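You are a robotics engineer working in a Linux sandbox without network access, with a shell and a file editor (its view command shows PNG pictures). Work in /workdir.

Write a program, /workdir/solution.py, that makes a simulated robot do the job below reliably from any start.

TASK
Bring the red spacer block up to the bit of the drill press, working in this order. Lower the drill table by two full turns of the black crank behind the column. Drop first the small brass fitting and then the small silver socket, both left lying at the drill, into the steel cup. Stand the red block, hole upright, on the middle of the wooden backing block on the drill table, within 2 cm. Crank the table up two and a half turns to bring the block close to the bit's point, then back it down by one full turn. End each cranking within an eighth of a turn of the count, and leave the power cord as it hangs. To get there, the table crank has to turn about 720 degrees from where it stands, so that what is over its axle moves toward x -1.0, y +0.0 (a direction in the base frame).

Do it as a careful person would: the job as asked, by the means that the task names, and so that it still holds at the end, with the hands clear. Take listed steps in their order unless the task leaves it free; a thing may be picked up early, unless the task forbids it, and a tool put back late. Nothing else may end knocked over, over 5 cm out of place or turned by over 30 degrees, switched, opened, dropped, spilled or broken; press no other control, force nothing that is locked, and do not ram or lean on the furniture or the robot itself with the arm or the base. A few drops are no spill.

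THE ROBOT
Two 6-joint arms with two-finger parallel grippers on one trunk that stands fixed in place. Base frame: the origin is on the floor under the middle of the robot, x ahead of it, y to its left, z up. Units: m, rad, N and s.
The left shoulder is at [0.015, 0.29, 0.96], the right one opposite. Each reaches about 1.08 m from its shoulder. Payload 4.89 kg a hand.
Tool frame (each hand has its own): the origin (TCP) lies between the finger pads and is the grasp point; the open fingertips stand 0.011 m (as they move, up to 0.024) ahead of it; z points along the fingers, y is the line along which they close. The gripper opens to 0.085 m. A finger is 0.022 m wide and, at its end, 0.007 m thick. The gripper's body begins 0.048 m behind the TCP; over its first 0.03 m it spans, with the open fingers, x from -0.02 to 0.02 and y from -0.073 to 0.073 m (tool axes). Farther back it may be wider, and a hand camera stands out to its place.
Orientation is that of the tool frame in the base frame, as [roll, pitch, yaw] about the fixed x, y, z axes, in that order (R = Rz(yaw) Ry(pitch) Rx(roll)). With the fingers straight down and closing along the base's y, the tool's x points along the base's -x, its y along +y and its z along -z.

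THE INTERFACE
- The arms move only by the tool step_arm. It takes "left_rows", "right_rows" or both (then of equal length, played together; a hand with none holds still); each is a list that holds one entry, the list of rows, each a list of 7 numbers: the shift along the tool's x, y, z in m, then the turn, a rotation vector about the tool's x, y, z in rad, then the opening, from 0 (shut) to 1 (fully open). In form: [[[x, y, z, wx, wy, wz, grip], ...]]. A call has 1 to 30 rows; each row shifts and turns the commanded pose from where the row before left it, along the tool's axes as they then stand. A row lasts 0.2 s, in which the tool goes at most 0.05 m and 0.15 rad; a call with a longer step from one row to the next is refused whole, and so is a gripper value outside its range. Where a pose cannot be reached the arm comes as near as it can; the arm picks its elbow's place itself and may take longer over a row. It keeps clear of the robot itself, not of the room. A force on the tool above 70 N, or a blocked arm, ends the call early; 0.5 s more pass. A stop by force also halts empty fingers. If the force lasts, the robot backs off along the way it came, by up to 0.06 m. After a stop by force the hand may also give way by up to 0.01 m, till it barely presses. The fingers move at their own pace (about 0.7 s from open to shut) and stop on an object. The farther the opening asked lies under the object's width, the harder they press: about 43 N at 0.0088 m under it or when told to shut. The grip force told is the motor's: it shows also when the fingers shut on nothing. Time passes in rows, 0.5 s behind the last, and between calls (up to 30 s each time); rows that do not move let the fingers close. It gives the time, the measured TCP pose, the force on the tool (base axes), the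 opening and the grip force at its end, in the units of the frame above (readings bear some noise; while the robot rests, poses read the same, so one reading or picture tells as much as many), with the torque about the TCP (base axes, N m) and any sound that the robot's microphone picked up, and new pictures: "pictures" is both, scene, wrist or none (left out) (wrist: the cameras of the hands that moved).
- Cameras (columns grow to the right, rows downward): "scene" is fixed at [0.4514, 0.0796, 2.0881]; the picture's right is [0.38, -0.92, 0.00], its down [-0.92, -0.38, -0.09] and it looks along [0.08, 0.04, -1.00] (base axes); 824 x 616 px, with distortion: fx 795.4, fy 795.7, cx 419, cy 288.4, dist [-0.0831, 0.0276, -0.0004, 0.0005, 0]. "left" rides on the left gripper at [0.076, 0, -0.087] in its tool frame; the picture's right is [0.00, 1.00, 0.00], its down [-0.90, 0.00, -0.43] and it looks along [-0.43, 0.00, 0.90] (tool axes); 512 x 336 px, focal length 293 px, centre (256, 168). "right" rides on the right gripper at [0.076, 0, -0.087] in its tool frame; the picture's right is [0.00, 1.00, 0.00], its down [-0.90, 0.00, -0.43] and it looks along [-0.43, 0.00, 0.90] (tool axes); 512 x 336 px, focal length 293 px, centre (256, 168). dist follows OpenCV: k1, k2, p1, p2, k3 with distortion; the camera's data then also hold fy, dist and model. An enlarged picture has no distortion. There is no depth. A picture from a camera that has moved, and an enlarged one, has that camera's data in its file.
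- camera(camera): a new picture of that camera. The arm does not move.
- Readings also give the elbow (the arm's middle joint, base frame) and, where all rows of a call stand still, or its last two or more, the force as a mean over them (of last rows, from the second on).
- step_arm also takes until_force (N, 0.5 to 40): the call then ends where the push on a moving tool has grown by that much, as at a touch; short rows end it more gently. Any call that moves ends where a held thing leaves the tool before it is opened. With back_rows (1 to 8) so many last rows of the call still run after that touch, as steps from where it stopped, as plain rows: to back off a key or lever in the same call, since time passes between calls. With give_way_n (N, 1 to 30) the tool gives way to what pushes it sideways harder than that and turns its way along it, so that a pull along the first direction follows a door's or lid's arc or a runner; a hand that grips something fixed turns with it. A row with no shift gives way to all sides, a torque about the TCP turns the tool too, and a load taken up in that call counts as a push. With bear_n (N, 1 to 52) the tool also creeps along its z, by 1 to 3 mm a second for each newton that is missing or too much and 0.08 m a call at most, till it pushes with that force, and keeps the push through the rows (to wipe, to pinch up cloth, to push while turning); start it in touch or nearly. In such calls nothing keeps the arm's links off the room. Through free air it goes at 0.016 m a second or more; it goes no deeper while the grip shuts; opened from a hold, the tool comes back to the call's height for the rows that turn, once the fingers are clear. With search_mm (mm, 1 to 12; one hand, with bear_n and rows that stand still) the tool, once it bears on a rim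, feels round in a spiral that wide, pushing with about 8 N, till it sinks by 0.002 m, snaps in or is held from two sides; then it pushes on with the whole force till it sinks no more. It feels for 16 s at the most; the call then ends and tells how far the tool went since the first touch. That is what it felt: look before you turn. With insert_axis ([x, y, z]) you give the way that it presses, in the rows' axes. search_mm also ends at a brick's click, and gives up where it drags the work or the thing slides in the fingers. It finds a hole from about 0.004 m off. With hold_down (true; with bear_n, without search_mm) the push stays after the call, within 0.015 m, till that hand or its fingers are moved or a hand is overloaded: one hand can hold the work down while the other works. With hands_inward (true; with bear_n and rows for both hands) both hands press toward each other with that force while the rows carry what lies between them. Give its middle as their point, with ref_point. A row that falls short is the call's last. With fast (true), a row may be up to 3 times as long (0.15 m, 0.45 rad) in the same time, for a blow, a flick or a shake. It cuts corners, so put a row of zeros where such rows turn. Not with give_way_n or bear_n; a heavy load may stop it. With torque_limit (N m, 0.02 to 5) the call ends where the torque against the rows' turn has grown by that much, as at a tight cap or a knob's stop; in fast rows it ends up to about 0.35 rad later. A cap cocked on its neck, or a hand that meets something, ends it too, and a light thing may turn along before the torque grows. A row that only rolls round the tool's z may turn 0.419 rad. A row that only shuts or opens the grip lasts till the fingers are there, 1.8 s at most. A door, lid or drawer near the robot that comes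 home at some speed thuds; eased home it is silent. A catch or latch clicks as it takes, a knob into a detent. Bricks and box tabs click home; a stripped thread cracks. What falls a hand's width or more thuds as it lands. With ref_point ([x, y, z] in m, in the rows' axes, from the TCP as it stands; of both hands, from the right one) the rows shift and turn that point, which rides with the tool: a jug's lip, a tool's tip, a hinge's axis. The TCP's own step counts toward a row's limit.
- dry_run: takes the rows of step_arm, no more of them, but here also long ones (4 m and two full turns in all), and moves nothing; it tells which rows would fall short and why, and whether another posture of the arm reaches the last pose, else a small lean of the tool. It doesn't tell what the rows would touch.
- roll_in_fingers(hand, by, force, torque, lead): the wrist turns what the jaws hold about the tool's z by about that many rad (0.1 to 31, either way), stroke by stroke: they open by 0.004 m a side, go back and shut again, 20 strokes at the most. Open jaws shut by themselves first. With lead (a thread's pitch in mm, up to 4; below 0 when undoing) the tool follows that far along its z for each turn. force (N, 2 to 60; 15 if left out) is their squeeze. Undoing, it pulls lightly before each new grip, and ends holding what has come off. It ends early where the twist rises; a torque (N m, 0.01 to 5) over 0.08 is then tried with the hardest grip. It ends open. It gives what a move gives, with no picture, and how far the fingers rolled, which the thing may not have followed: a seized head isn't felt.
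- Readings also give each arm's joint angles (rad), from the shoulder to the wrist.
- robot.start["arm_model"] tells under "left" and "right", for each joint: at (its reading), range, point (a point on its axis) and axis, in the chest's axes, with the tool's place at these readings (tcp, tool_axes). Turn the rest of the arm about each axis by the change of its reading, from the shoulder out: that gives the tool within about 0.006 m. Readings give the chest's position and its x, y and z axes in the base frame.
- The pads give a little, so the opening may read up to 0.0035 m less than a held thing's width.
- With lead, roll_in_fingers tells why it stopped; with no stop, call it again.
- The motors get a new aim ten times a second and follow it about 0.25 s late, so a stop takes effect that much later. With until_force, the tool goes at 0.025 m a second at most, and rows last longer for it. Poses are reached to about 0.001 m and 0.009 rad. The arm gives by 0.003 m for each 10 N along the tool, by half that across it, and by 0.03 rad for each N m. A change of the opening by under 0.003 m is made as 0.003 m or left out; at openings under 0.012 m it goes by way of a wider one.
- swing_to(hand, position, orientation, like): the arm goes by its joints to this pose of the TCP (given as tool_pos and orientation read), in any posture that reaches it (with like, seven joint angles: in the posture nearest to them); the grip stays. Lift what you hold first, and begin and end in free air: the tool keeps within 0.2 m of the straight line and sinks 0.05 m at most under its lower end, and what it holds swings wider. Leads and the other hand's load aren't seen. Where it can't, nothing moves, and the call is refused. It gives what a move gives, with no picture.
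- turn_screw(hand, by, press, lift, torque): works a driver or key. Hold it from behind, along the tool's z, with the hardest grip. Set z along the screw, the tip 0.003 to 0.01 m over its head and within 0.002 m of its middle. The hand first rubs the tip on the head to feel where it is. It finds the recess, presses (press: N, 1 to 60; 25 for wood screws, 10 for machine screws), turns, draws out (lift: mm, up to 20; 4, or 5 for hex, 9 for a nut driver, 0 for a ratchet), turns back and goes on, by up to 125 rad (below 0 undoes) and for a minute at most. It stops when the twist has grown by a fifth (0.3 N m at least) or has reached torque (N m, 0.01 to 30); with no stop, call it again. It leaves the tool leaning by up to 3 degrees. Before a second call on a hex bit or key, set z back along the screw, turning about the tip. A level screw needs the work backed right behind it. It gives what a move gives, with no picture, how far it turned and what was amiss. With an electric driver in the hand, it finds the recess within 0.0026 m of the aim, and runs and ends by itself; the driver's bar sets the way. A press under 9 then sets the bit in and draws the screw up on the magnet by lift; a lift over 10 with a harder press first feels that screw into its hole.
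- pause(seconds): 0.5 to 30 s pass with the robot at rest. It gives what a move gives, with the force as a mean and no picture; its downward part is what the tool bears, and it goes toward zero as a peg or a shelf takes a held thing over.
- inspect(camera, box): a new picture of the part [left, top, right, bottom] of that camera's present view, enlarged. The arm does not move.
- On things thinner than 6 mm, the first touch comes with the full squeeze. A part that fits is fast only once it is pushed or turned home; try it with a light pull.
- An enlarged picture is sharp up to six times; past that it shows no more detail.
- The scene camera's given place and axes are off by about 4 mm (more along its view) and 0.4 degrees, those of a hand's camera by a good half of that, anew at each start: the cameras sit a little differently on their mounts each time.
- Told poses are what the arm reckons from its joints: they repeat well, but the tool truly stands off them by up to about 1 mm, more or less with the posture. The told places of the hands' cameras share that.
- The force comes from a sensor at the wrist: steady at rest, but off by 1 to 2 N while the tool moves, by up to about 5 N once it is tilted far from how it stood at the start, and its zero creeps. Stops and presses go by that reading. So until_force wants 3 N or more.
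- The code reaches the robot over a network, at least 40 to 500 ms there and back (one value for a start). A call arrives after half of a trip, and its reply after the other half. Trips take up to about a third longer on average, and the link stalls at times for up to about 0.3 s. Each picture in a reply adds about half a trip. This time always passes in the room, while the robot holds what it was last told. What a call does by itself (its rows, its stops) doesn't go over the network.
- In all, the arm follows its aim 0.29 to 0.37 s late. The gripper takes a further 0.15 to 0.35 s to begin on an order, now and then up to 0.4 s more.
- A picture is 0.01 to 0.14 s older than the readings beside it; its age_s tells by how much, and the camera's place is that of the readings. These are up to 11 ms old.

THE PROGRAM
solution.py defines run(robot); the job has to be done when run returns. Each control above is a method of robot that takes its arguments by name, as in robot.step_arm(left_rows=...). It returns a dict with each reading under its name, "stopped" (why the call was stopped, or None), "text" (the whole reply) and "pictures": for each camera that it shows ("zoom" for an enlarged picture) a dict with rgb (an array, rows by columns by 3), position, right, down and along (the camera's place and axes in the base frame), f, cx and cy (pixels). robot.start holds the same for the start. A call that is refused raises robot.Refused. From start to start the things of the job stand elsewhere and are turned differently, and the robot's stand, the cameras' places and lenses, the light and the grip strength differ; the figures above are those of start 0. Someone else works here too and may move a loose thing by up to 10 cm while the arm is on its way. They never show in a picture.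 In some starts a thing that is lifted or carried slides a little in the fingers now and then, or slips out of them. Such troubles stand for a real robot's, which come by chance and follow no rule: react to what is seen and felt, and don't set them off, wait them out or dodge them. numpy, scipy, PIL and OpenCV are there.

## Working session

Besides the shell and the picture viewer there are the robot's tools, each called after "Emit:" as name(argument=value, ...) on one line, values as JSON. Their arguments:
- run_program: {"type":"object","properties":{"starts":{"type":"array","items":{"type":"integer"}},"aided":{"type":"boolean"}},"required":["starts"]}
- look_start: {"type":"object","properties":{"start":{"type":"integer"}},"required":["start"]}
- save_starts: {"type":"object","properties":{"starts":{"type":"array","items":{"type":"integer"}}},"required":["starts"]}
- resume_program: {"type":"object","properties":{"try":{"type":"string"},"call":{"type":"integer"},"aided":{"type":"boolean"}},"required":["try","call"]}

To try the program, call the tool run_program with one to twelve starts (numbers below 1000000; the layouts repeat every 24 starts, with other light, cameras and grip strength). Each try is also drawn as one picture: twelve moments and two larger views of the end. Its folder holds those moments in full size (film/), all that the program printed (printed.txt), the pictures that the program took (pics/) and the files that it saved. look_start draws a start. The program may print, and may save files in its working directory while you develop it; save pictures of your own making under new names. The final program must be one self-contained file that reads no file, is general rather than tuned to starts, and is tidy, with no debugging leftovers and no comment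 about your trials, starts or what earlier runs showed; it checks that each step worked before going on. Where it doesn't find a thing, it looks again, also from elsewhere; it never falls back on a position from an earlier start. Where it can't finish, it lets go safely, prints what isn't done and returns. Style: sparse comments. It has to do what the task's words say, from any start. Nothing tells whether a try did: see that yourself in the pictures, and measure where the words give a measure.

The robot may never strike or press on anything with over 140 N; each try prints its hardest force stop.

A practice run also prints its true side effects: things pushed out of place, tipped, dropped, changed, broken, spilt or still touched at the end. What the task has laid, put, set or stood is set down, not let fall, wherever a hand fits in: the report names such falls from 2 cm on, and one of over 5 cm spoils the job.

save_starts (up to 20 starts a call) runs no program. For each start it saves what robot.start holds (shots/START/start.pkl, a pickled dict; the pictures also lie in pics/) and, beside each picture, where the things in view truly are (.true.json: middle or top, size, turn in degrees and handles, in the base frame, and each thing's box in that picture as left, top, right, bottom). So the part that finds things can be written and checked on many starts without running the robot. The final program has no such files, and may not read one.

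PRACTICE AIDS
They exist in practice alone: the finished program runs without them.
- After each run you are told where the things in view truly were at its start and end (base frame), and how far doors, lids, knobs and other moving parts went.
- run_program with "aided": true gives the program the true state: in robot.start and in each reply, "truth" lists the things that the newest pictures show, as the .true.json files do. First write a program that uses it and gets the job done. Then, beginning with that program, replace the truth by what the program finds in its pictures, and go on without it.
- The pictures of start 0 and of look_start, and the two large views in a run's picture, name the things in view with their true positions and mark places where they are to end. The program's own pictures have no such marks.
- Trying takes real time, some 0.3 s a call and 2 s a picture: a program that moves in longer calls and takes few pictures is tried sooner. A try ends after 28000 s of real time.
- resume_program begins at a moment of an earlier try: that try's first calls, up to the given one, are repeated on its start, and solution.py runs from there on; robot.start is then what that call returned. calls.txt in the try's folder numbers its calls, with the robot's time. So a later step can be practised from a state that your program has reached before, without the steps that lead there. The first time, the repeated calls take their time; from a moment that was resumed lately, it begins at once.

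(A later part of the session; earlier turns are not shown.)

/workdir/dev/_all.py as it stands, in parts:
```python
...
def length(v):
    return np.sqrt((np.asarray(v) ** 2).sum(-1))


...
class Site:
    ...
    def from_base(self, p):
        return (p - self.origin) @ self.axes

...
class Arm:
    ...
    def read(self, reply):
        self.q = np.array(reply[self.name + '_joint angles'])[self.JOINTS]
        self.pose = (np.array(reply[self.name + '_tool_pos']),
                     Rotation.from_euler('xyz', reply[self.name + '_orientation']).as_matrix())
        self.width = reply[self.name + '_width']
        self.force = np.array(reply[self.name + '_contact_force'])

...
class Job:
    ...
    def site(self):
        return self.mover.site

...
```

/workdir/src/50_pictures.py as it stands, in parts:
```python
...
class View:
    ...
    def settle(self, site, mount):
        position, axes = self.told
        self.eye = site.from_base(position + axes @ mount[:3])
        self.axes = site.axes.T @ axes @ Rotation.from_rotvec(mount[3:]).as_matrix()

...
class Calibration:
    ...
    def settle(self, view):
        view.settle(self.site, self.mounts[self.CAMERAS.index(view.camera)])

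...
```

```bash
cd /workdir; cat src/50_pictures.py src/55_things.py
```

```text
def blur(image, sigma):
    return cv2.GaussianBlur(image, (0, 0), sigma)


def disc(radius):
    return cv2.getStructuringElement(cv2.MORPH_ELLIPSE, (2 * radius + 1,) * 2)


def sample(image, uv):
    """The image at pixel places of any shape; nan outside it."""
    points = np.ascontiguousarray(uv, np.float32).reshape(-1, 2)
    rows = np.pad(points, ((0, -len(points) % 512), (0, 0))).reshape(-1, 512, 2)
    values = cv2.remap(image, rows, None, cv2.INTER_LINEAR, borderValue=(np.nan,) * 4)
    return values.reshape(-1, *image.shape[2:])[:len(points)].reshape(uv.shape[:-1] + image.shape[2:])


def wood_box(level):
    half = (np.array(SIZES['wood']) - 0.001) * (0.5, 0.5, 0)
    return UP * (TABLE_TOP + level) - half, UP * (WOOD_TOP + level) + half


def outline(low, high, eye, spacing=0.008):
    """Points on the outline of a box as seen from `eye`, and the edges' directions."""
    points, directions = [], []
    for axis, sides in itertools.product(range(3), itertools.product((0, 1), repeat=2)):
        others = [k for k in range(3) if k != axis]
        facing = [eye[k] > high[k] if side else eye[k] < low[k] for k, side in zip(others, sides)]
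        if facing[0] != facing[1]:
            along = np.arange(low[axis] + spacing / 2, high[axis] - spacing / 4, spacing)
            edge = np.outer(along, np.eye(3)[axis])
            edge[:, others] = [(low, high)[side][k] for k, side in zip(others, sides)]
            points.append(edge)
            directions.append(np.tile(np.eye(3)[axis], (len(edge), 1)))
    return np.concatenate(points), np.concatenate(directions)


class View:
    """A picture and its camera, which `settle` places in the drill's frame."""

    def __init__(self, picture, camera, level, arm=None):
        rgb = picture['rgb']
        self.camera, self.level = camera, level
        self.f, self.middle = picture['f'], np.array([picture['cx'], picture['cy']])
        if 'dist' in picture:
            lenses = [np.array([[self.f, 0, self.middle[0]], [0, fy, self.middle[1]], [0, 0, 1]])
                      for fy in (picture['fy'], self.f)]
            rgb = cv2.undistort(rgb, lenses[0], np.array(picture['dist'], float), None, lenses[1])
        self.rgb = blur(rgb.astype(np.float32), 0.6)
        self.log = np.log(self.rgb + 10)
        self.yellow = self.rgb[..., :2].min(-1) - self.rgb[..., 2]
        self.told = np.array(picture['position']), np.array([picture[k] for k in ('right', 'down', 'along')]).T
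        self.eye, self.axes = self.told
        self.fingers = np.zeros(rgb.shape[:2], bool)
        if arm is not None:
            balls = gripper_balls(arm.width)
            balls = balls[balls[:, 2] > -0.09]
            self.fingers = self.ball_mask(arm.pose[0] + balls[:, :3] @ arm.pose[1].T, balls[:, 3] + 0.004)
        self.marks = None

    def settle(self, site, mount):
        position, axes = self.told
        self.eye = site.from_base(position + axes @ mount[:3])
        self.axes = site.axes.T @ axes @ Rotation.from_rotvec(mount[3:]).as_matrix()

    def depth(self, p):
        return np.maximum((p - self.eye) @ self.axes[:, 2], 0.01)

    def project(self, p):
        return self.middle + self.f * ((p - self.eye) @ self.axes[:, :2]) / self.depth(p)[..., None]

    def normals(self, p, directions):
        step = self.project(p + 0.001 * directions) - self.project(p)
        return step[..., ::-1] * (1, -1) / (length(step)[..., None] + 1e-9)

    def on_plane(self, uv, z):
        ray = self.axes @ np.r_[(uv - self.middle) / self.f, 1]
        return self.eye + ray * (z - self.eye[2]) / ray[2]

    def ball_mask(self, centres, radii):
        mask = np.zeros(self.rgb.shape[:2], np.uint8)
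        for uv, depth, radius in zip(self.project(centres), self.depth(centres), radii):
            if depth > 0.03:
                cv2.circle(mask, uv.round().astype(int).tolist(), int(self.f * radius / depth + 1), 1, -1)
        return mask > 0

    def hull_mask(self, points, grow=0):
        """Where a convex body shows, widened by `grow` pixels."""
        ahead = (points - self.eye) @ self.axes[:, 2] - 0.015
        front, back = points[ahead > 0], points[ahead <= 0]
        shares = ahead[ahead > 0, None] / (ahead[ahead > 0, None] - ahead[ahead <= 0])
        cuts = front[:, None] + shares[..., None] * (back - front[:, None])
        mask = np.zeros(self.rgb.shape[:2], np.uint8)
        if len(front):
            uv = self.project(np.concatenate([front, cuts.reshape(-1, 3)]))
            cv2.fillConvexPoly(mask, cv2.convexHull((8 * uv).round().astype(np.int32)), 1, shift=3)
        return (cv2.dilate if grow > 0 else cv2.erode)(mask, disc(abs(grow))) > 0

    def wood_outline(self):
        """Points on the backing block's outline, their pixels and the outward normals there."""
        low, high = wood_box(self.level)
        points, directions = outline(low, high, self.eye)
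        uv, normals = self.project(points), self.normals(points, directions)
        outward = np.sign(((uv - self.project((low + high) / 2)) * normals).sum(-1))
        return points, uv, normals * outward[:, None]

    def mark_wood(self, reach):
        """Find the outline within `reach` pixels of where it is expected; gives the share that was found."""
        points, uv, normals = self.wood_outline()
        top = WOOD_TOP + self.level
        sides = ((uv - self.project(np.c_[points[:, :2], np.full(len(points), top)])) * normals).sum(-1)
        inward = np.where(points[:, 2] < top - 0.001, np.minimum(reach, sides - 4), reach)
        steps = np.arange(-reach - 3, reach + 3.1, 0.5)
        signal = np.where(self.fingers, np.nan, self.yellow + 0.3 * self.rgb[..., 1]).astype(np.float32)
        profile = sample(signal, uv[:, None] + steps[:, None] * normals[:, None])
        fall = ndimage.gaussian_filter1d(-np.gradient(profile, axis=1), 1.5, axis=1, mode='nearest')
        steps = steps[6:-6]
        fall = np.nan_to_num(fall)[:, 6:-6] * (steps >= -inward[:, None])
        best, strength = steps[fall.argmax(1)], fall.max(1)
        peak = np.clip(fall - 0.5 * strength[:, None], 0, None) * (np.abs(steps - best[:, None]) < 2)
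        offsets = peak @ steps / (peak.sum(1) + 1e-9)
        plain = inward > 1.5
        good = plain & (strength > max(0.25 * np.percentile(strength, 75), 0.7)) & (best > 0.5 - inward) & (best < reach)
        self.marks = points[good], (uv + offsets[:, None] * normals)[good], normals[good]
        return good.sum() / plain.sum()

    def misfits(self):
        """Distances (m) of the marks from the outline."""
        points, uv, normals = self.marks
        return ((self.project(points) - uv) * normals).sum(-1) * self.depth(points) / self.f


def find_wood(view):
    """(quality, xy, yaw) of the backing block in the overhead picture, in the base frame."""
    yellow = blur(view.yellow, 2.0)
    red = view.rgb[..., 0] > 2 * view.rgb[..., 1:].max(-1) + 10
    near_red = ndimage.distance_transform_edt(~ndimage.binary_opening(red, iterations=3)) < 150
    top = np.percentile(yellow[near_red], 97) if near_red.any() else np.inf
    labels, count = ndimage.label(yellow > 0.65 * top)
    sizes = ndimage.sum(near_red, labels, np.arange(1, count + 1))
    shifts = np.stack(np.meshgrid(*[np.arange(-60, 61, 3)] * 2), -1).reshape(-1, 1, 2)
    signal = np.clip(yellow / top, 0.3, 0.75).astype(np.float32) / 0.45
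    best = 0.0, None, None
    for label in np.argsort(-sizes)[:2] + 1:
        middle = np.array(ndimage.center_of_mass(labels == label))[::-1]
        view.eye, view.axes = view.told
        xy = view.on_plane(middle, WOOD_TOP)[:2]
        for yaw in np.arctan2(xy[1], xy[0]) + rad(np.arange(-90, 90, 3)):
            site = Site(xy, yaw)
            view.settle(site, np.zeros(6))
            points, uv, normals = view.wood_outline()
            weights = np.where(points[:, 0] > 0.075, 0.3, 1.0)
            steps = np.nan_to_num(sample(signal, uv + shifts - 4 * normals) - sample(signal, uv + shifts + 4 * normals))
            scores = steps @ weights / weights.sum()
            if scores.max() > best[0]:
                found = site.to_base(view.on_plane(middle + shifts[scores.argmax(), 0], WOOD_TOP))
                best = scores.max(), found[:2], yaw
    return best


class Calibration:
    """Fits the drill's place and the errors of the hand cameras' mounts to the backing block's outline."""

    CAMERAS = ('left', 'right')
    SPREADS = np.repeat([0.0016, 0.0028], 3)

    def __init__(self, site):
        self.site, self.views, self.mounts = site, [], np.zeros((2, 6))

    def settle(self, view):
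        view.settle(self.site, self.mounts[self.CAMERAS.index(view.camera)])

    def align(self):
        """Search widely for the place that suits all pictures."""
        shifts = np.array(list(itertools.product(*[np.arange(-0.03, 0.031, 0.002)] * 2, [0.0])))
        turns = rad(np.arange(-4, 5))
        scores = 0.0
        for view in self.views:
            self.settle(view)
            points, _, normals = view.wood_outline()
            top = view.hull_mask(corners(*wood_box(view.level)))
            signal = np.clip(blur(view.yellow, 1.5) / np.median(view.yellow[top]), 0.2, 0.6)
            uv = view.project(shifts[:, None, None] + points @ turn_about(2, -turns))
            scores += np.nansum(sample(signal, uv - 3 * normals) - sample(signal, uv + 3 * normals), -1)
        shift, turn = np.unravel_index(scores.argmax(), scores.shape)
        self.site.place(self.site.to_base(shifts[shift])[:2], self.site.yaw + turns[turn])

    def solve(self, softness):
        def residuals(x):
            self.site.place(x[:2], x[2])
            self.mounts = x[3:].reshape(2, 6)
            parts = [(self.mounts / self.SPREADS).ravel()]
            for view in self.views:
                self.settle(view)
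                misfits = view.misfits() / softness
                parts.append(np.sign(misfits) * np.sqrt(np.log1p(misfits ** 2)) * softness / 0.002)
            return np.concatenate(parts)

        start = np.r_[self.site.origin[:2], self.site.yaw, self.mounts.ravel()]
        residuals(optimize.least_squares(residuals, start, x_scale=0.002, max_nfev=12).x)

    def add(self, view):
        """Take a picture into the fit; the first ones may move the drill far."""
        self.views.append(view)
        if len(self.views) <= 3:
            self.align()
        for reach in (8, 3):
            for kept in self.views:
                self.settle(kept)
                kept.mark_wood(reach)
            self.solve(reach * 0.0002)


def post_vertices(xy, radius, bottom, top):
    return np.concatenate([radius * ring(12) + (*xy, z) for z in (bottom, top)])


def machine_mask(view):
    """Where the fingers, the bit and the chuck show."""
    posts = [view.hull_mask(post_vertices(*post), 3) for post in Site.POSTS[:2]]
    return view.fingers | posts[0] | posts[1]


def glitter(view, covered):
    """Evidence of faceted metal on the backing block or the table, from -1 to 1; 0 where it can't be told."""
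    low, high = wood_box(view.level)
    box, table = corners(low, high), corners((*TABLE_LOW, low[2]), (*TABLE_HIGH, low[2]))
    covered = covered | view.hull_mask(post_vertices(COLUMN, 0.064, low[2] - 0.01, low[2]), 3) & ~view.hull_mask(box)
    wood = view.hull_mask(box) & ~covered
    known = wood | view.hull_mask(table, -3) & ~covered
    lines = [box] + [corners((*a, low[2]), (*b, low[2])) for a, b in SLOTS]
    smooth = view.hull_mask(box[box[:, 2] == high[2]], -3) | ~np.any([view.hull_mask(body, 4) for body in lines], 0)

    colour = blur(np.dstack([view.log[..., 1], 1.5 * (view.log[..., 1] - view.log[..., 2])]), 0.7)
    down, right = np.gradient(colour, axis=(0, 1))
    slope = np.hypot(length(down), length(right))
    limit = np.full(slope.shape, np.inf, np.float32)
    for face in (wood, known & ~wood):
        limit[face] = max(0.035, 4 * np.median(slope[face])) if face.any() else 0
    gap = disc(int(np.clip(0.005 * view.f / length(view.eye - UP * high[2]), 4, 9)))

    # The machine's own edges run along x or y, so near them only a change along both counts.
    offsets = np.dstack(np.meshgrid(*map(np.arange, slope.shape[::-1]))) - view.middle
    changes = []
    for axis in view.axes[:2]:
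        way = view.f * axis[:2] - offsets * axis[2]
        change = length(right * way[..., :1] + down * way[..., 1:]) / (length(way) + 1e-9)
        changes.append(cv2.morphologyEx((change / limit).astype(np.float32), cv2.MORPH_CLOSE, gap))
    busy = cv2.morphologyEx(np.where(smooth, slope / limit, np.minimum(*changes)), cv2.MORPH_CLOSE, gap)
    return np.where(known, np.clip(2.5 * (busy - 1), -1, 1), 0).astype(np.float32)


def redness(view, covered):
    """Evidence of the red block, from -1 to 1."""
    red = np.clip((view.log[..., 0] - view.log[..., 1:].max(-1) - 0.45) / 0.2, -1, 1)
    red = cv2.morphologyEx(red, cv2.MORPH_CLOSE, disc(3))
    wood = view.hull_mask(corners(*wood_box(view.level)))
    return np.maximum(red, np.select([covered, wood], [0, -0.4], -1)).astype(np.float32)


class Evidence:
    """How well a thing's outline covers what speaks for it in several views."""

    def __init__(self, views, fields, margin):
        self.views, self.margin = views, margin
        self.fields = [blur(field, 1.0) for field in fields]
        self.sums = [np.pad(np.cumsum(np.dstack([field, np.abs(field)]), 1), ((1, 1), (1, 0), (0, 0)))
                     for field in self.fields]

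    def cover(self, thing):
        """Evidence and its amount within the outline, and the outline's area, summed over the views (m^2)."""
        total, shares = np.zeros(3), (np.arange(6)[:, None] + 0.5) / 6
        for view, sums in zip(self.views, self.sums):
            centre = thing.centre(view.level)
            hull = cv2.convexHull(view.project(thing.vertices(view.level, self.margin)).astype(np.float32))[:, 0]
            steps = np.roll(hull, -1, 0) - hull
            uv = hull[:, None] + shares * steps[:, None] + (0.5, 1)
            values = np.dstack([sample(sums, np.clip(uv, 0, np.array(sums.shape[1::-1]) - 1.001)), uv[..., 0]])
            total += steps[:, 1] @ values.mean(1) * (view.depth(centre) / view.f) ** 2
        return total

    def seeds(self, height, count):
        """The likeliest places for something of that height."""
        xy, foot = table_grid(0.003)
        scores = sum(np.nan_to_num(sample(blur(field, 4), view.project(np.c_[xy, foot + view.level + height / 2])))
                     for view, field in zip(self.views, self.fields))
        for _ in range(count):
            k = scores.argmax()
            yield xy[k], foot[k]
            scores[length(xy - xy[k]) < 0.016] = -np.inf

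    def fit(self, thing):
        """(quality, thing) after a local fit."""
        def moved(x):
            return replace(thing, xy=x[:2], yaw=x[2] / 0.015)

        start = np.r_[thing.xy, 0.015 * thing.yaw]
        best = optimize.minimize(lambda x: -self.cover(moved(x))[0], start, method='Nelder-Mead',
                                 options={'initial_simplex': start + 0.004 * np.eye(4, 3), 'xatol': 2e-4, 'fatol': 1})
        return -best.fun, moved(best.x)

    def search(self, kind, tipped=False, count=5):
        """Fits at the likeliest places, the best first."""
        found = []
        for xy, foot in self.seeds(Thing(kind, None, tipped=tipped).size[2], count):
            turned = [Thing(kind, xy, yaw, foot, tipped) for yaw in np.arange(8) * np.pi / 8]
            found.append(self.fit(max(turned, key=lambda thing: self.cover(thing)[0])))
        return sorted(found, key=lambda fit: -fit[0])


def table_grid(spacing):
    """Places all over the table and the height of what a thing would stand on there."""
    xy = np.stack(np.meshgrid(*map(np.arange, TABLE_LOW, TABLE_HIGH, (spacing,) * 2)), -1).reshape(-1, 2)
    return xy, np.where((np.abs(xy) < np.array(SIZES['wood'][:2]) / 2 + 0.002).all(1), WOOD_TOP, TABLE_TOP)


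class Edges:
    """Tells how clearly a picture has edges along given lines."""

    def __init__(self, view, softness):
        self.view = view
        down, right = np.gradient(view.log, axis=(0, 1))
        self.tensor = blur(np.dstack([(right * right).mean(-1), (right * down).mean(-1), (down * down).mean(-1)]), softness)
        self.floor = max(0.02, 2 * np.sqrt(np.median(self.tensor[..., 0] + self.tensor[..., 2])))
        self.tensor[view.fingers] = np.nan

    def along(self, points, directions):
        """From -1 to 1 for each point; nan where it isn't seen."""
        xx, xy, yy = np.moveaxis(sample(self.tensor, self.view.project(points)), -1, 0)
        x, y = np.moveaxis(self.view.normals(points, directions), -1, 0)
        return ((xx - yy) * (x * x - y * y) + 4 * xy * x * y) / (xx + yy + self.floor ** 2)


def cup_edges(edges, xy, foot):
    """How well the rim and the flanks of a cup at each place show, for each point on them."""
    view, height = edges.view, SIZES['cup'][2]
    base = np.c_[xy, foot + view.level][:, None]
    out = ring(32)
    parts = [edges.along(base + height * UP + CUP_RIM * out, np.cross(UP, out))]
    toward = view.eye - base
    flare = (CUP_RIM - CUP_FOOT) / height
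    turn = np.arccos(np.clip((CUP_FOOT + flare * toward[..., 2]) / length(toward[..., :2]), -1, 1))
    for side in (-1, 1):
        out = flat(np.arctan2(toward[..., 1], toward[..., 0]) + side * turn)
        rise = UP + flare * out
        parts.append(edges.along(base + CUP_FOOT * out + np.linspace(0.005, 0.065, 8)[:, None] * rise, rise))
    return np.concatenate(parts, 1)


def find_cup(views, near=None):
    """(quality, cup) by its rim and flanks, anywhere or close to the cup `near`; quality is nan if it can't show."""
    cup = near
    if near is None:
        xy, foot = table_grid(0.003)
        free = (foot == WOOD_TOP) | (np.abs(xy) > np.array(SIZES['wood'][:2]) / 2 + 0.028).any(1)
        scores = sum(np.nansum(cup_edges(Edges(view, 2.0), xy[free], foot[free]), 1) for view in views)
        cup = Thing('cup', xy[free][scores.argmax()], 0.0, foot[free][scores.argmax()])
    xy = cup.xy + np.array(list(itertools.product(np.linspace(-0.005, 0.005, 21), repeat=2)))
    marks = np.concatenate([cup_edges(Edges(view, 1.2), xy, np.full(len(xy), cup.foot)) for view in views], 1)
    k = np.nansum(marks, 1).argmax()
    seen = np.isfinite(marks).sum(1)
    return np.nansum(marks[k]) / seen[k] if seen.min() >= 12 else np.nan, replace(cup, xy=xy[k])


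def find_parts(evidence):
    """The fitting and the socket as they best explain the glitter together; either may be missing."""
    choices = []
    for kind in ('fitting', 'socket'):
        fits = [(total, thing) for total, thing in evidence.search(kind) if total > 0.2 * evidence.cover(thing)[2]]
        choices.append(fits + [(0.0, None)])

    def explained(pair):
        (a, fitting), (b, socket) = pair
        if fitting is None or socket is None:
            return a + b
        offset = (socket.xy - fitting.xy) @ turn_about(2, fitting.yaw)[:2, :2]
        return a + b if np.hypot(max(abs(offset[0]) - 0.016, 0), offset[1]) > 0.014 else 0.0

    return [thing for _, thing in max(itertools.product(*choices), key=explained) if thing]


def find_handle(view, site):
    """(quality, angle) of the crank, by the flanks and the end of its handle; the expected angle is favoured."""
    edges = Edges(view, 1.2)
    changes = rad(np.arange(-60, 61))
    slack = np.array(list(itertools.product(np.linspace(-0.003, 0.003, 7), repeat=2))) @ view.axes[:, :2].T
    along = np.array([0.0, 1, 0])
    end = ((site.handle(site.crank + changes) * (1, 0, 1) + HANDLE_END * along)[:, None] + slack)[..., None, :]
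    out = np.roll(ring(12), 2, 1)
    parts = [edges.along(end + HANDLE_RADIUS * out, np.cross(along, out))]
    side = np.cross(along, view.eye - end)
    for sign in (-1, 1):
        flank = end + sign * HANDLE_RADIUS * side / length(side)[..., None]
        parts.append(edges.along(flank - np.linspace(0.005, 0.06, 10)[:, None] * along, along))
    scores = np.nan_to_num(np.concatenate(parts, -1)).mean(-1).max(1)
    best = (scores - np.minimum(0.6 * np.abs(changes), 0.15)).argmax()
    return scores[best], site.crank + changes[best]
```

```bash
cd /workdir; cat src/70_job.py dev/aided.py dev/vl.py dev/v4b.py dev/v12.py
```

```text
class Job:
    def __init__(self, robot):
        self.mover = Mover(robot)
        self.eyes = Eyes(self.mover)

    @property
    def site(self):
        return self.mover.site

    def work_crank(self, goal):
        mover, site = self.mover, self.site
        strokes = plan_strokes(mover, site.crank, goal)
        arm = strokes.hand.arm
        pitch = strokes.high if goal < site.crank else strokes.low
        position, axes = strokes.poses(site.crank, pitch, CRANK_STAND_OFF)
        mover.reach(replace(strokes.hand, width=FULL_OPEN), position[0], axes[0])
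        self.eyes.find_crank(arm)
        count = int(np.ceil(abs(goal - site.crank) / (strokes.high - strokes.low) - 0.05))
        step = (goal - site.crank) / count
        shares = np.linspace(0, 1, int(abs(step) / 0.115) + 2)[1:]
        shares = np.r_[shares, 1, 1]
        shut, loose = 2 * HANDLE_RADIUS - 0.01, 2 * HANDLE_RADIUS + 0.012
        mover.grip(arm, 0.05)
        mover.glide(arm, *strokes.poses(site.crank, pitch), until_force=15)
        mover.grip(arm, shut)
        for k in range(count):
            if abs(arm.width - 2 * HANDLE_RADIUS) > 0.004:
                raise Blocked('the crank handle is not in the hand')
            position, axes = strokes.poses(site.crank + step * shares, pitch + step * shares)
            mover.play(arm, site.to_base(position), site.axes @ axes, [shut] * (len(shares) - 1) + [loose], held=True)
            site.crank += step
            if k < count - 1:
                position, axes = strokes.poses(site.crank, pitch + step * (1 - shares))
                mover.play(arm, site.to_base(position), site.axes @ axes, [loose] * (len(shares) - 1) + [shut])
        mover.grip(arm, 0.05)
        mover.glide(arm, *strokes.poses(site.crank, pitch + step, CRANK_STAND_OFF))
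        mover.grip(arm, FULL_OPEN)
        self.eyes.find_crank(arm)

    def take(self, name, find_goal):
        mover = self.mover
        pick, route, state = plan_transfer(mover, name, find_goal)
        arm = pick.hand.arm
        position, axes = poses_of(pick.entry)
        mover.reach(pick.hand, position[0], axes[0])
        self.eyes.confirm(arm, name)
        mover.slide(arm, [pick.entry, pick.state], until_force=8)
        width = mover.grip(arm, pick.span - 0.012)
        mover.slide(arm, [pick.state, *route])
        self.eyes.confirm(arm, 'cup')

        return pick, route, state

    def drop_in_cup(self, name):
        mover = self.mover
        pick, route, state = self.take(name, find_drop)
        arm = pick.hand.arm
        mover.slide(arm, [route[-1], state], until_force=8)
        mover.grip(arm, pick.span + 0.008)
        del self.site.things[name]
        mover.slide(arm, [state, route[-1]])
        self.eyes.confirm(arm, 'cup')

    def stand_block(self):
        mover = self.mover
        pick, route, state = self.take('block', find_stand)
        arm = pick.hand.arm
        print('set down', mover.set_down(arm, route[-1], 0.018))
        mover.grip(arm, pick.hand.width)
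        self.eyes.confirm(arm, 'block')
        self.site.things['block'] = Thing('block', np.zeros(2), state[3])
        mover.slide(arm, [state, best_way_out(pick.hand, state, STAND_OFF)[1]])
        self.eyes.confirm(arm, 'block')

    def set_cup_aside(self):
        mover = self.mover
        pick, path, goal = plan_cup_move(mover)
        arm = pick.hand.arm
        position, axes = poses_of(pick.entry)
        mover.reach(pick.hand, position[0], axes[0])
        self.eyes.confirm(arm, 'cup')
        mover.slide(arm, [pick.entry, pick.state], until_force=8)
        print('cup width', mover.grip(arm, pick.span - 0.012), arm.force)
        mover.glide(arm, *path, pace=0.006, until_force=12)
        self.eyes.confirm(arm, 'cup')
        state = np.r_[path[0][-1], pick.state[3:]]
        mover.set_down(arm, state, 0.008)
        mover.grip(arm, FULL_OPEN)
        self.site.things['cup'].xy = goal
        mover.slide(arm, [state, best_way_out(pick.hand, state, STAND_OFF + 0.02)[1]])

    def run(self):
        self.eyes.find_drill()
        self.eyes.survey()
        self.work_crank(self.site.crank - 2 * TURN)
        self.eyes.survey()
        if length(self.site.things['cup'].xy) < 0.042:
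            self.set_cup_aside()
            self.eyes.survey()
        for name in ('fitting', 'socket'):
            self.drop_in_cup(name)
            self.eyes.survey()
        self.stand_block()
        self.eyes.survey()
        self.work_crank(self.site.crank + 2.5 * TURN)
        self.work_crank(self.site.crank - TURN)


def run(robot):
    Job(robot).run()


import pickle, time, traceback
NAMES = {'brass union': 'fitting', 'oil cup': 'cup', 'socket': 'socket', 'spacer block': 'block'}
LOG = []


class Eyes:
    def __init__(self, mover):
        self.mover = mover
        self.T = {}
        self.n = 0
        self.eat(mover.robot.start, 'start', None)

    def eat(self, reply, label, arm):
        for t in reply.get('truth') or []:
            old = self.T.get(t['name'])
            if old and t['name'] in NAMES and length(np.subtract(old['centre'], t['centre'])[:2]) > 0.003 and (t['name'] == 'oil cup' or label != 'confirm cup'):
                print('  moved', t['name'], np.subtract(t['centre'], old['centre']).round(3), t['tilt'], label, self.n)
            self.T[t['name']] = t
        s = self.mover.site
        for k, p in reply['pictures'].items():
            LOG.append(dict(label=label, camera=k, picture=dict(p), truth=dict(self.T), seen=[t['name'] for t in reply.get('truth') or []],
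                            crank=s.crank if s else 0.0, pose=arm.pose if arm else None, width=arm.width if arm else None,
                            arm=arm.name if arm else None, clock=reply.get('clock')))

    def shoot(self, arm, label, box=None):
        r = self.mover.robot
        self.eat(r.inspect(camera=arm.name, box=box) if box else r.camera(camera=arm.name), label, arm)

    def find_drill(self):
        w = self.T['wooden backing block']
        self.mover.site = Site(w['centre'][:2], rad(w['yaw'] - 90))

    def update(self):
        s = self.mover.site
        for n, k in NAMES.items():
            t = self.T[n]
            xy = s.from_base(np.array(t['centre']))[:2]
            if k != 'cup' and length(xy - s.from_base(np.array(self.T['oil cup']['centre']))[:2]) < 0.03:
                s.things.pop(k, None)
                continue
            s.things[k] = Thing(k, xy, rad(t['yaw']) - s.yaw, WOOD_TOP if abs(xy[0]) < 0.08 and abs(xy[1]) < 0.105 else TABLE_TOP)
        s.surveyed = True

    def survey(self):
        m, taken = self.mover, []
        for h in (70, 20, -25):
            hand, state, sight = find_view(m, np.array([0, 0, WOOD_TOP + m.site.level + 0.01]), rad(h), rad(48), 0.28, taken=taken)
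            taken.append(sight)
            p, a = poses_of(state)
            m.reach(hand, p[0], a[0])
            self.shoot(hand.arm, 'survey')
            if self.n == 1:
                p = LOG[-1]['picture']
                c = (np.array(self.T['brass union']['centre']) - p['position']) @ np.array([p['right'], p['down'], p['along']]).T
                u, v = np.clip(c[:2] / c[2] * p['f'] + (p['cx'], p['cy']), (64, 42), (448, 294)).astype(int).tolist()
                self.shoot(hand.arm, 'zoom', [u - 64, v - 42, u + 64, v + 42])
        self.n += 1
        self.update()

    def find_crank(self, arm):
        self.shoot(arm, 'crank')

    def confirm(self, arm, name):
        self.shoot(arm, 'confirm ' + name)


ERR = []
_note = Mover.note
def note(self, reply):
    _note(self, reply)
    ERR.append([np.r_[a.pose[0] - a.aim[0], Rotation.from_matrix(a.pose[1] @ a.aim[1].T).as_rotvec(), a.force, bool(reply['stopped'])] for a in self.arms])
    TEXT.append((dict((k, v) for k, v in reply.items() if k not in ('pictures', 'truth')), [a.aim for a in self.arms]))
TEXT = []
Mover.note = note


def run(robot):
    try:
        Job(robot).run()
    except Exception:
        print(' | '.join(l.strip()[-60:] for l in traceback.format_exc().splitlines() if 'File' in l)[-200:], traceback.format_exc().splitlines()[-1][:200])
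    np.save('err.npy', np.array(ERR))
    pickle.dump(TEXT, open('text.pkl', 'wb'))
    pickle.dump(LOG, open('log.pkl', 'wb'))
exec(open('/workdir/dev/v1.py').read().split("if __name__")[0])
sys.path.insert(0,'/workdir/dev')
from wire import grid
def calibrated(d,n=6):
    """site, calibration, log with views"""
    global D
    D=d; L=pickle.load(open(D+'/log.pkl','rb')); T=true_site(L)
    v=view_of([l for l in L if l['camera']=='scene'][0]); q,xy,yaw=find_wood(v); s=Site(xy,yaw); C=Calibration(s)
    cache=D+'/calib.pkl'
    if os.path.exists(cache):
        xy,yaw,C.mounts=pickle.load(open(cache,'rb')); s.place(xy,yaw)
    else:
        for k,l in enumerate([l for l in L if l['label']=='survey'][:n]):
            C.add(view_of(l))
        pickle.dump((s.origin[:2],s.yaw,C.mounts),open(cache,'wb'))
    return s,C,L,T
def settled(C,l):
    v=view_of(l); C.settle(v); return v
def truths(l,s):
    out={}
    for n,k in NAMES.items():
        t=l['truth'][n]; out[k]=Thing(k,s.from_base(np.array(t['centre']))[:2],rad(t['yaw'])-s.yaw,WOOD_TOP)
        if abs(out[k].xy[0])>0.08 or abs(out[k].xy[1])>0.105: out[k].foot=TABLE_TOP
    for k in('fitting','socket'):
        if length(out[k].xy-out['cup'].xy)<0.03: del out[k]
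    return out
def show(v,g=0.7): return (255*(np.clip(v.rgb,0,255)/255)**g).astype(np.uint8)
exec(open('/workdir/dev/v4.py').read().split("if __name__")[0])
for d in sum([runs(p) for p in sys.argv[1:]],[]):
    if len(surveys(pickle.load(open(d+'/log.pkl','rb'))))<2: continue
    s,C,L,T=calibrated(d); o=[err(s,T)]
    for n,S in enumerate(surveys(L)):
        V=[settled(C,l) for l in S]; th=truths(S[-1],s); o+=['|%.2f'%min(v.mark_wood(3) for v in V)]
        if n==0: continue
        q,cup=find_cup(V)
        if n==1: o+=['c'+e(cup,th['cup'],0)]
        cov=[machine_mask(v)|v.hull_mask(cup.vertices(v.level),4) for v in V]
        R=Evidence(V,[redness(v,c) for v,c in zip(V,cov)],0.0)
        q,b=R.search('block',count=2)[0]
        if n==4: o+=['b'+e(b,th['block'],np.pi/2)]
        G=Evidence(V,[glitter(v,c|v.hull_mask(b.vertices(v.level),5)) for v,c in zip(V,cov)],0.0015)
        P=find_parts(G)
        for p in P: c=G.cover(p); o+=[p.kind[0]+(e(p,th[p.kind],np.pi*(p.kind=='fitting')) if p.kind in th else 'FALSE')+' %.2f'%(c[0]/c[2])]
        if len(P)!=len(th)-2: o+=['COUNT']
    for l in [l for l in L if l['label']=='crank']:
        s.crank=l['crank']; v=settled(C,l); q,a=find_handle(v,s); s.crank+=0.5; a2=find_handle(v,s)[1]; s.crank+=2; tr=l['truth']['table crank']['now']; o+=['%.2f:%.0f:%.0f'%(q,np.degrees(a)-tr,np.degrees(a2)-tr)]
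    print(d[-3:],*o,flush=True)
exec(open('/workdir/dev/v4.py').read().split("if __name__")[0])
def holes(v):
    g=v.log[...,1]; bh=cv2.morphologyEx(g,cv2.MORPH_BLACKHAT,disc(8)); box=corners(*wood_box(v.level))
    top=v.hull_mask(box[box[:,2]>WOOD_TOP+v.level-0.001],-5)
    lab,n=ndimage.label(bh>0.3); out=[]
    for k in range(1,n+1):
        m=lab==k
        if 3<m.sum()<150 and top[m].all(): out.append(np.array(ndimage.center_of_mass(m*bh))[::-1])
    return np.array(out)
R=[]
for d in runs('012*'):
    s,C,L,T=calibrated(d); s.place(T.origin[:2],T.yaw); S=surveys(L)
    if len(S)<4: continue
    C.mounts*=0
    R.append((d,[settled(C,l) for l in S[3]]))
P=np.array([v.on_plane(u,WOOD_TOP+v.level)[:2] for d,V in R for v in V for u in holes(v)])
H=[]
for p in P:
    if not any(length(p-h)<0.012 for h in H) and (length(P-p)<0.005).sum()>12: H.append(np.median(P[length(P-p)<0.008],0))
H=np.array(H); print(len(H))
for it in range(2):
  new=[]
  for d,V in R:
    o=[]
    for v in V:
        U=holes(v); X=np.c_[H,np.full(len(H),WOOD_TOP+v.level)]; e0,a0,f0=v.eye,v.axes,v.f
        k=length(v.project(X)[None]-U[:,None]); ok=k.min(1)<10; X=X[k.argmin(1)[ok]]; idx=k.argmin(1)[ok]; U=U[ok]
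        def res(x):
            v.eye=e0+a0@x[:3]; v.axes=a0@Rotation.from_rotvec(x[3:6]).as_matrix(); v.f=f0*(1+x[6])
            return np.r_[(v.project(X)-U).ravel()/0.3,x[:3]/0.005,x[3:6]/0.005,x[6]/0.03]
        x=optimize.least_squares(res,np.zeros(7),loss='soft_l1').x; r=res(x)
        new+=[(i,v.on_plane(u,WOOD_TOP+v.level)[:2]) for i,u in zip(idx,U)]
        v.eye,v.axes,v.f=e0,a0,f0
        o+=[v.camera[0],(x*1000).round().astype(int),'%.2f'%np.median(np.abs(r[:-7])*0.3)]
    if it: print(d[-3:],*o)
  H=np.array([np.median([p for i,p in new if i==k],0) for k in range(len(H))])
```

```bash
cd /workdir; cat dev/v1.py | head -40; echo ------; cat dev/v4.py | head -30; echo -----; cat dev/lib.py dev/ck.py dev/show.py; ls runs; ls runs/012*/ | head -30
```

```text
exec(open('/workdir/dev/lib.py').read())
import sys,os,re
from types import SimpleNamespace as NS
def runs(pat): return [d for d in sorted(glob.glob('/workdir/runs/'+pat)) if os.path.exists(d+'/log.pkl')]
def true_site(L):
    w=[l['truth'] for l in L if 'wooden backing block' in l['truth']][0]['wooden backing block']
    s=int(re.search(r'start(\d+)',D)[1])%24; t=truth_of(s)['wooden backing block']
    return Site(t['centre'][:2],rad(t['yaw']-90))
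def view_of(l): return View(l['picture'],l['arm'] or l['camera'],LEAD*l['crank']/TURN,NS(pose=l['pose'],width=l['width']) if l['arm'] else None)
def err(s,t): return np.r_[(s.origin-t.origin)[:2]*1000,np.degrees(wrap(s.yaw-t.yaw))].round(1)
if __name__=='__main__':
  for D in runs(sys.argv[1]):
    L=pickle.load(open(D+'/log.pkl','rb')); T=true_site(L); t0=time.time()
    v=view_of([l for l in L if l['camera']=='scene'][0]); q,xy,yaw=find_wood(v); s=Site(xy,yaw); o=['%.2f'%q,err(s,T)]
    C=Calibration(s); o+=[C.add(v,(8,4)),err(s,T),'|']
    for k,l in enumerate([l for l in L if l['label']=='survey'][:6]):
        v=view_of(l); ok=C.add(v,(25,8,3) if k==0 else (8,3))
        if k in(0,2,5) or not ok: o+=[l['arm'][0],'' if ok else 'BAD',err(s,T),'%.2f'%(1000*np.median(np.abs(v.misfits())))]
    print(D[-12:],*o,'%.0fs'%(time.time()-t0))
------
exec(open('/workdir/dev/vl.py').read())
def surveys(L):
    S=[l for l in L if l['label']=='survey']
    return [S[k:k+3] for k in range(0,len(S)-2,3)]
def e(a,b,per): return '%4.1f'%(1000*length(a.xy-b.xy))+('/%3.0f'%np.degrees(wrap(a.yaw-b.yaw,per)) if per else '')
if __name__=='__main__':
 for d in sum([runs(p) for p in sys.argv[1:]],[]):
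    if len(surveys(pickle.load(open(d+'/log.pkl','rb'))))<2: continue
    s,C,L,T=calibrated(d)
    for n,S in enumerate(surveys(L)):
        if n not in (1,3): continue
        t=time.time(); V=[settled(C,l) for l in S]; th=truths(S[-1],s)
        q,cup=find_cup(V); o=['cup %.2f'%q,e(cup,th['cup'],0)]
        cov=[machine_mask(v)|v.hull_mask(cup.vertices(v.level),4) for v in V]
        R=Evidence(V,[redness(v,c) for v,c in zip(V,cov)],0.0)
        q,b=R.search('block',count=2)[0]; c=R.cover(b); o+=['| blk %.2f %.2f'%(c[0]/c[2],R.search('block',True,2)[0][0]/q),e(b,th['block'],np.pi/2)]
        G=Evidence(V,[glitter(v,c|v.hull_mask(b.vertices(v.level),5)) for v,c in zip(V,cov)],0.0015)
        for k,tp in(('fitting',0),('socket',0),('socket',1)):
            F=G.search(k,tp); o+=['|',k[0]+'t'*tp]
            for name in('fitting','socket'):
                m=[f for f in F if name in th and length(f[1].xy-th[name].xy)<0.015]
                c=G.cover(m[0][1]) if m else None
                o+=[('%.2f'%(c[0]/c[2]) if m else ' -  ')]+([e(m[0][1],th[name],np.pi*(k=='fitting'))] if m and name==k and not tp else [])
            m=[f for f in F if all(name not in th or length(f[1].xy-th[name].xy)>0.02 for name in('fitting','socket'))]
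            if m: c=G.cover(m[0][1]); o+=['x%.2f'%(c[0]/c[2])]
        print(d[-12:].replace('start',''),n,*o,'%.1fs'%(time.time()-t),flush=True)
-----
import glob,pickle,json,numpy as np,time
np.set_printoptions(precision=4,suppress=True,linewidth=170)
exec(compile(''.join(open(f).read() for f in sorted(glob.glob('/workdir/src/*.py'))),'/workdir/dev/_all.py','exec'))
open('/workdir/dev/_all.py','w').write(''.join(open(f).read() for f in sorted(glob.glob('/workdir/src/*.py'))))
NAMES={'brass union':'fitting','oil cup':'cup','socket':'socket','spacer block':'block'}
def start_of(i): return pickle.load(open(f'/workdir/shots/{i}/start.pkl','rb'))
def truth_of(i):
    T={}
    for c in ['scene','left','right']:
        for t in json.load(open(f'/workdir/shots/{i}/pics/000_{c}.true.json'))['things']: T.setdefault(t['name'],t)
    return T
def site_of(i):
    T=truth_of(i); w=T['wooden backing block']; s=Site(w['centre'][:2],rad(w['yaw']-90))
    for n,k in NAMES.items():
        t=T[n]; s.things[k]=Thing(k,s.from_base(np.array(t['centre']))[:2],rad(t['yaw'])-s.yaw,t['foot_top_z'][0])
    s.surveyed=True
    return s
exec(open('/workdir/dev/v1.py').read().split("if __name__")[0])
D='/workdir/runs/'+sys.argv[1]; L=pickle.load(open(D+'/log.pkl','rb')); S=true_site(L)
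T=pickle.load(open(D+'/text.pkl','rb'))
a,b=int(sys.argv[2]),int(sys.argv[3])
for i,(r,aims) in list(enumerate(T))[a:b or None]:
    p=S.from_base(np.array(r['left_tool_pos'])); R=S.axes.T@Rotation.from_euler('xyz',r['left_orientation']).as_matrix()
    h=p+0.005*R[:,2]-AXLE
    print(i,'%.1f'%r['clock'],'h',(h*1000).round(1),'err',(S.axes.T@(np.array(r['left_tool_pos'])-aims[0][0])*1000).round(1),'F',(S.axes.T@r['left_contact_force']).round(0),'T',(S.axes.T@r['left_ft_torque']).round(1),'w %.4f'%r['left_width'],'pitch %.0f'%np.degrees(np.arctan2(-R[2,2],R[0,2])),np.array(r['left_joint angles'])[[3,4,5,6]].round(2),(r['stopped'] or '')[:30])
import sys,pickle; sys.path.insert(0,'/workdir/dev')
from wire import grid
import numpy as np,cv2
ims=[]
for a in sys.argv[3:]:
    d,lab,ks=a.split(':')
    L=[l for l in pickle.load(open(f'/workdir/runs/{d}/log.pkl','rb')) if l['label'].startswith(lab)]
    for k in ks.split(','):
        im=L[int(k)]['picture']['rgb']; s=float(sys.argv[2]); im=cv2.resize(im,None,fx=s,fy=s,interpolation=cv2.INTER_CUBIC)
        cv2.putText(im,f'{d} {L[int(k)]["label"]} {k}',(3,12),0,0.45,(255,255,0)); ims.append(im)
grid(ims,int(sys.argv[1]))
003_start7
004_start7
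005_start7
006_start7
007_start0
007_start1
007_start10
007_start16
007_start18
007_start2
007_start22
007_start23
007_start3
007_start4
007_start5
007_start6
008_start4
008_start6
009_start4
009_start6
010_start100
010_start101
010_start104
010_start105
010_start107
010_start108
010_start114
010_start125
010_start16
010_start22
010_start23
010_start3
011_start104
011_start125
011_start16
012_start193
012_start196
012_start197
012_start198
012_start200
012_start201
012_start204
012_start205
012_start207
012_start208
012_start210
012_start215
runs/012_start193/:
calib.pkl
calls.txt
err.npy
film
film.png
log.pkl
pics
printed.txt
solution.py
text.pkl

runs/012_start196/:
calib.pkl
calls.txt
err.npy
film
film.png
log.pkl
pics
printed.txt
solution.py
text.pkl

runs/012_start197/:
calib.pkl
calls.txt
err.npy
film
film.png
```

```bash
cd /workdir; python3 - <<'E'
import re
p='src/50_pictures.py'; s=open(p).read()
s=s.replace("""        self.told = np.array(picture['position']), np.array([picture[k] for k in ('right', 'down', 'along')]).T
        self.eye, self.axes = self.told
""","""        self.eye, self.axes = np.array(picture['position']), np.array([picture[k] for k in ('right', 'down', 'along')]).T
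        self.told = self.eye, self.axes, self.f
""")
s=s.replace("""        position, axes = self.told
        self.eye = site.from_base(position + axes @ mount[:3])
        self.axes = site.axes.T @ axes @ Rotation.from_rotvec(mount[3:]).as_matrix()
""","""        \"\"\"`mount` holds the camera's shift, its turn and the error of its focal length.\"\"\"
        position, axes, f = self.told
        self.eye = site.from_base(position + axes @ mount[:3])
        self.axes = site.axes.T @ axes @ Rotation.from_rotvec(mount[3:6]).as_matrix()
        self.f = f * (1 + mount[6])
""")
s=s.replace("view.eye, view.axes = view.told\n","view.eye, view.axes, _ = view.told\n")
s=s.replace("view.settle(site, np.zeros(6))","view.settle(site, np.zeros(7))")
s=s.replace("SPREADS = np.repeat([0.0016, 0.0028], 3)","SPREADS = np.repeat([0.002, 0.0035, 0.01], [3, 3, 1])")
s=s.replace("np.zeros((2, 6))","np.zeros((2, 7))").replace("x[3:].reshape(2, 6)","x[3:].reshape(2, 7)")
open(p,'w').write(s)
E
mkdir -p /tmp/oldcal; for f in runs/*/calib.pkl; do mv $f /tmp/oldcal/$(basename $(dirname $f)).pkl; done
export OMP_NUM_THREADS=1; (time python3 dev/v4b.py '012*' > dev/o1.txt) 2>&1 | grep real & python3 dev/show.py 3 1 012_start193:survey:3,4,5 012_start200:survey:3,4,5; wait; cat dev/o1.txt
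```

```text
real	1m9.862s
193 [-0.2  0.5  0.2] |0.78 |0.78 c 1.2 f 1.6/  0 0.91 s 0.3 0.60 |0.76 s 0.5 0.63 |0.76 |0.76 b 1.4/ -1 0.73:0:-2 0.78:-4:-3 0.75:-3:-5 0.74:3:0 0.74:3:1 0.76:2:3
196 [0.6 0.6 0.1] |0.71 |0.77 c 2.3 f 1.1/  0 0.88 s 1.5 0.62 |0.76 s 1.1 0.66 |0.76 |0.77 b 2.2/  3 0.74:0:-2 0.86:-2:1 0.87:-2:-2
197 [ 0.2 -0.8  0. ] |0.73 |0.73 c 1.7 f 3.0/-10 0.93 s 1.0 0.59 |0.79 s 1.0 0.61 |0.79 |0.79 b 2.0/ -0 0.74:0:-1 0.87:-4:-4 0.87:-3:-4
198 [-0.9 -0.4 -0.3] |0.77 |0.78 c 1.1 f 4.1/  0 0.88 s 1.1 0.52 |0.79 s 0.8 0.58 |0.76 |0.77 b 0.8/ -3 0.66:0:-3 0.71:-2:-2 0.72:-2:-2
200 [-0.7  0.3 -0. ] |0.78 |0.79 c 0.5 f 0.9/  1 0.78 s 1.7 0.37 |0.79 s 2.0 0.49 |0.77 |0.77 b 1.4/ -1 0.81:0:1 0.80:-4:-3 0.81:-3:-3 0.76:1:-1 0.74:0:-0 0.72:-4:5
201 [0.2 0.4 0.1] |0.68 |0.78 c 2.5 f 2.2/  0 0.77 s 1.9 0.53 |0.77 s 1.7 0.51 |0.79 |0.78 b 1.4/ -0 0.68:0:-2 0.75:-4:-4 0.76:-2:-3
204 [0.8 0.1 0.2] |0.76 |0.77 c 1.7 f 1.6/  4 0.87 s 1.2 0.57 |0.79 s 1.3 0.60 |0.79 0.68:0:-3 0.77:-3:-3
205 [ 0.3 -1.4 -0.1] |0.66 |0.76 c 2.0 f 1.5/ -0 0.83 s 0.9 0.61 |0.79 s 1.2 0.65 |0.80 |0.78 b 2.1/  3 0.76:0:3 0.86:-2:-2 0.86:-1:-3 0.78:-0:-2 0.78:-0:-2 0.80:-4:4
207 [-0.3  0.6  0. ] |0.76 |0.79 c 1.2 f 2.7/ -0 0.79 s 3.0 0.59 |0.79 s 2.5 0.62 |0.80 |0.80 b 1.2/  1 0.73:0:-4 0.84:-3:-4 0.80:-2:-4 0.75:4:4 0.79:3:3 0.81:-2:4
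208 [-0.1  0.6  0. ] |0.72 |0.73 c 1.7 f 1.7/  1 0.84 s 0.1 0.60 |0.74 s 0.2 0.62 |0.74 |0.73 b 1.7/ -3 0.81:-1:1 0.77:-2:-4 0.77:-1:-3
210 [-0.5 -0.5  0.1] |0.68 |0.69 c 0.6 f 1.5/  1 0.90 s 2.0 0.55 |0.68 s 1.2 0.59 0.76:0:-2 0.76:-4:-6
215 [-0.8  0.4 -0.1] |0.76 |0.78 c 1.8 f 0.8/  3 0.89 s 2.2 0.64 |0.78 s 1.7 0.65 |0.78 |0.78 b 1.1/ -4 0.64:0:-2 0.76:-3:-3 0.77:-2:-3 0.56:2:3 0.56:2:3 0.74:-3:4
```

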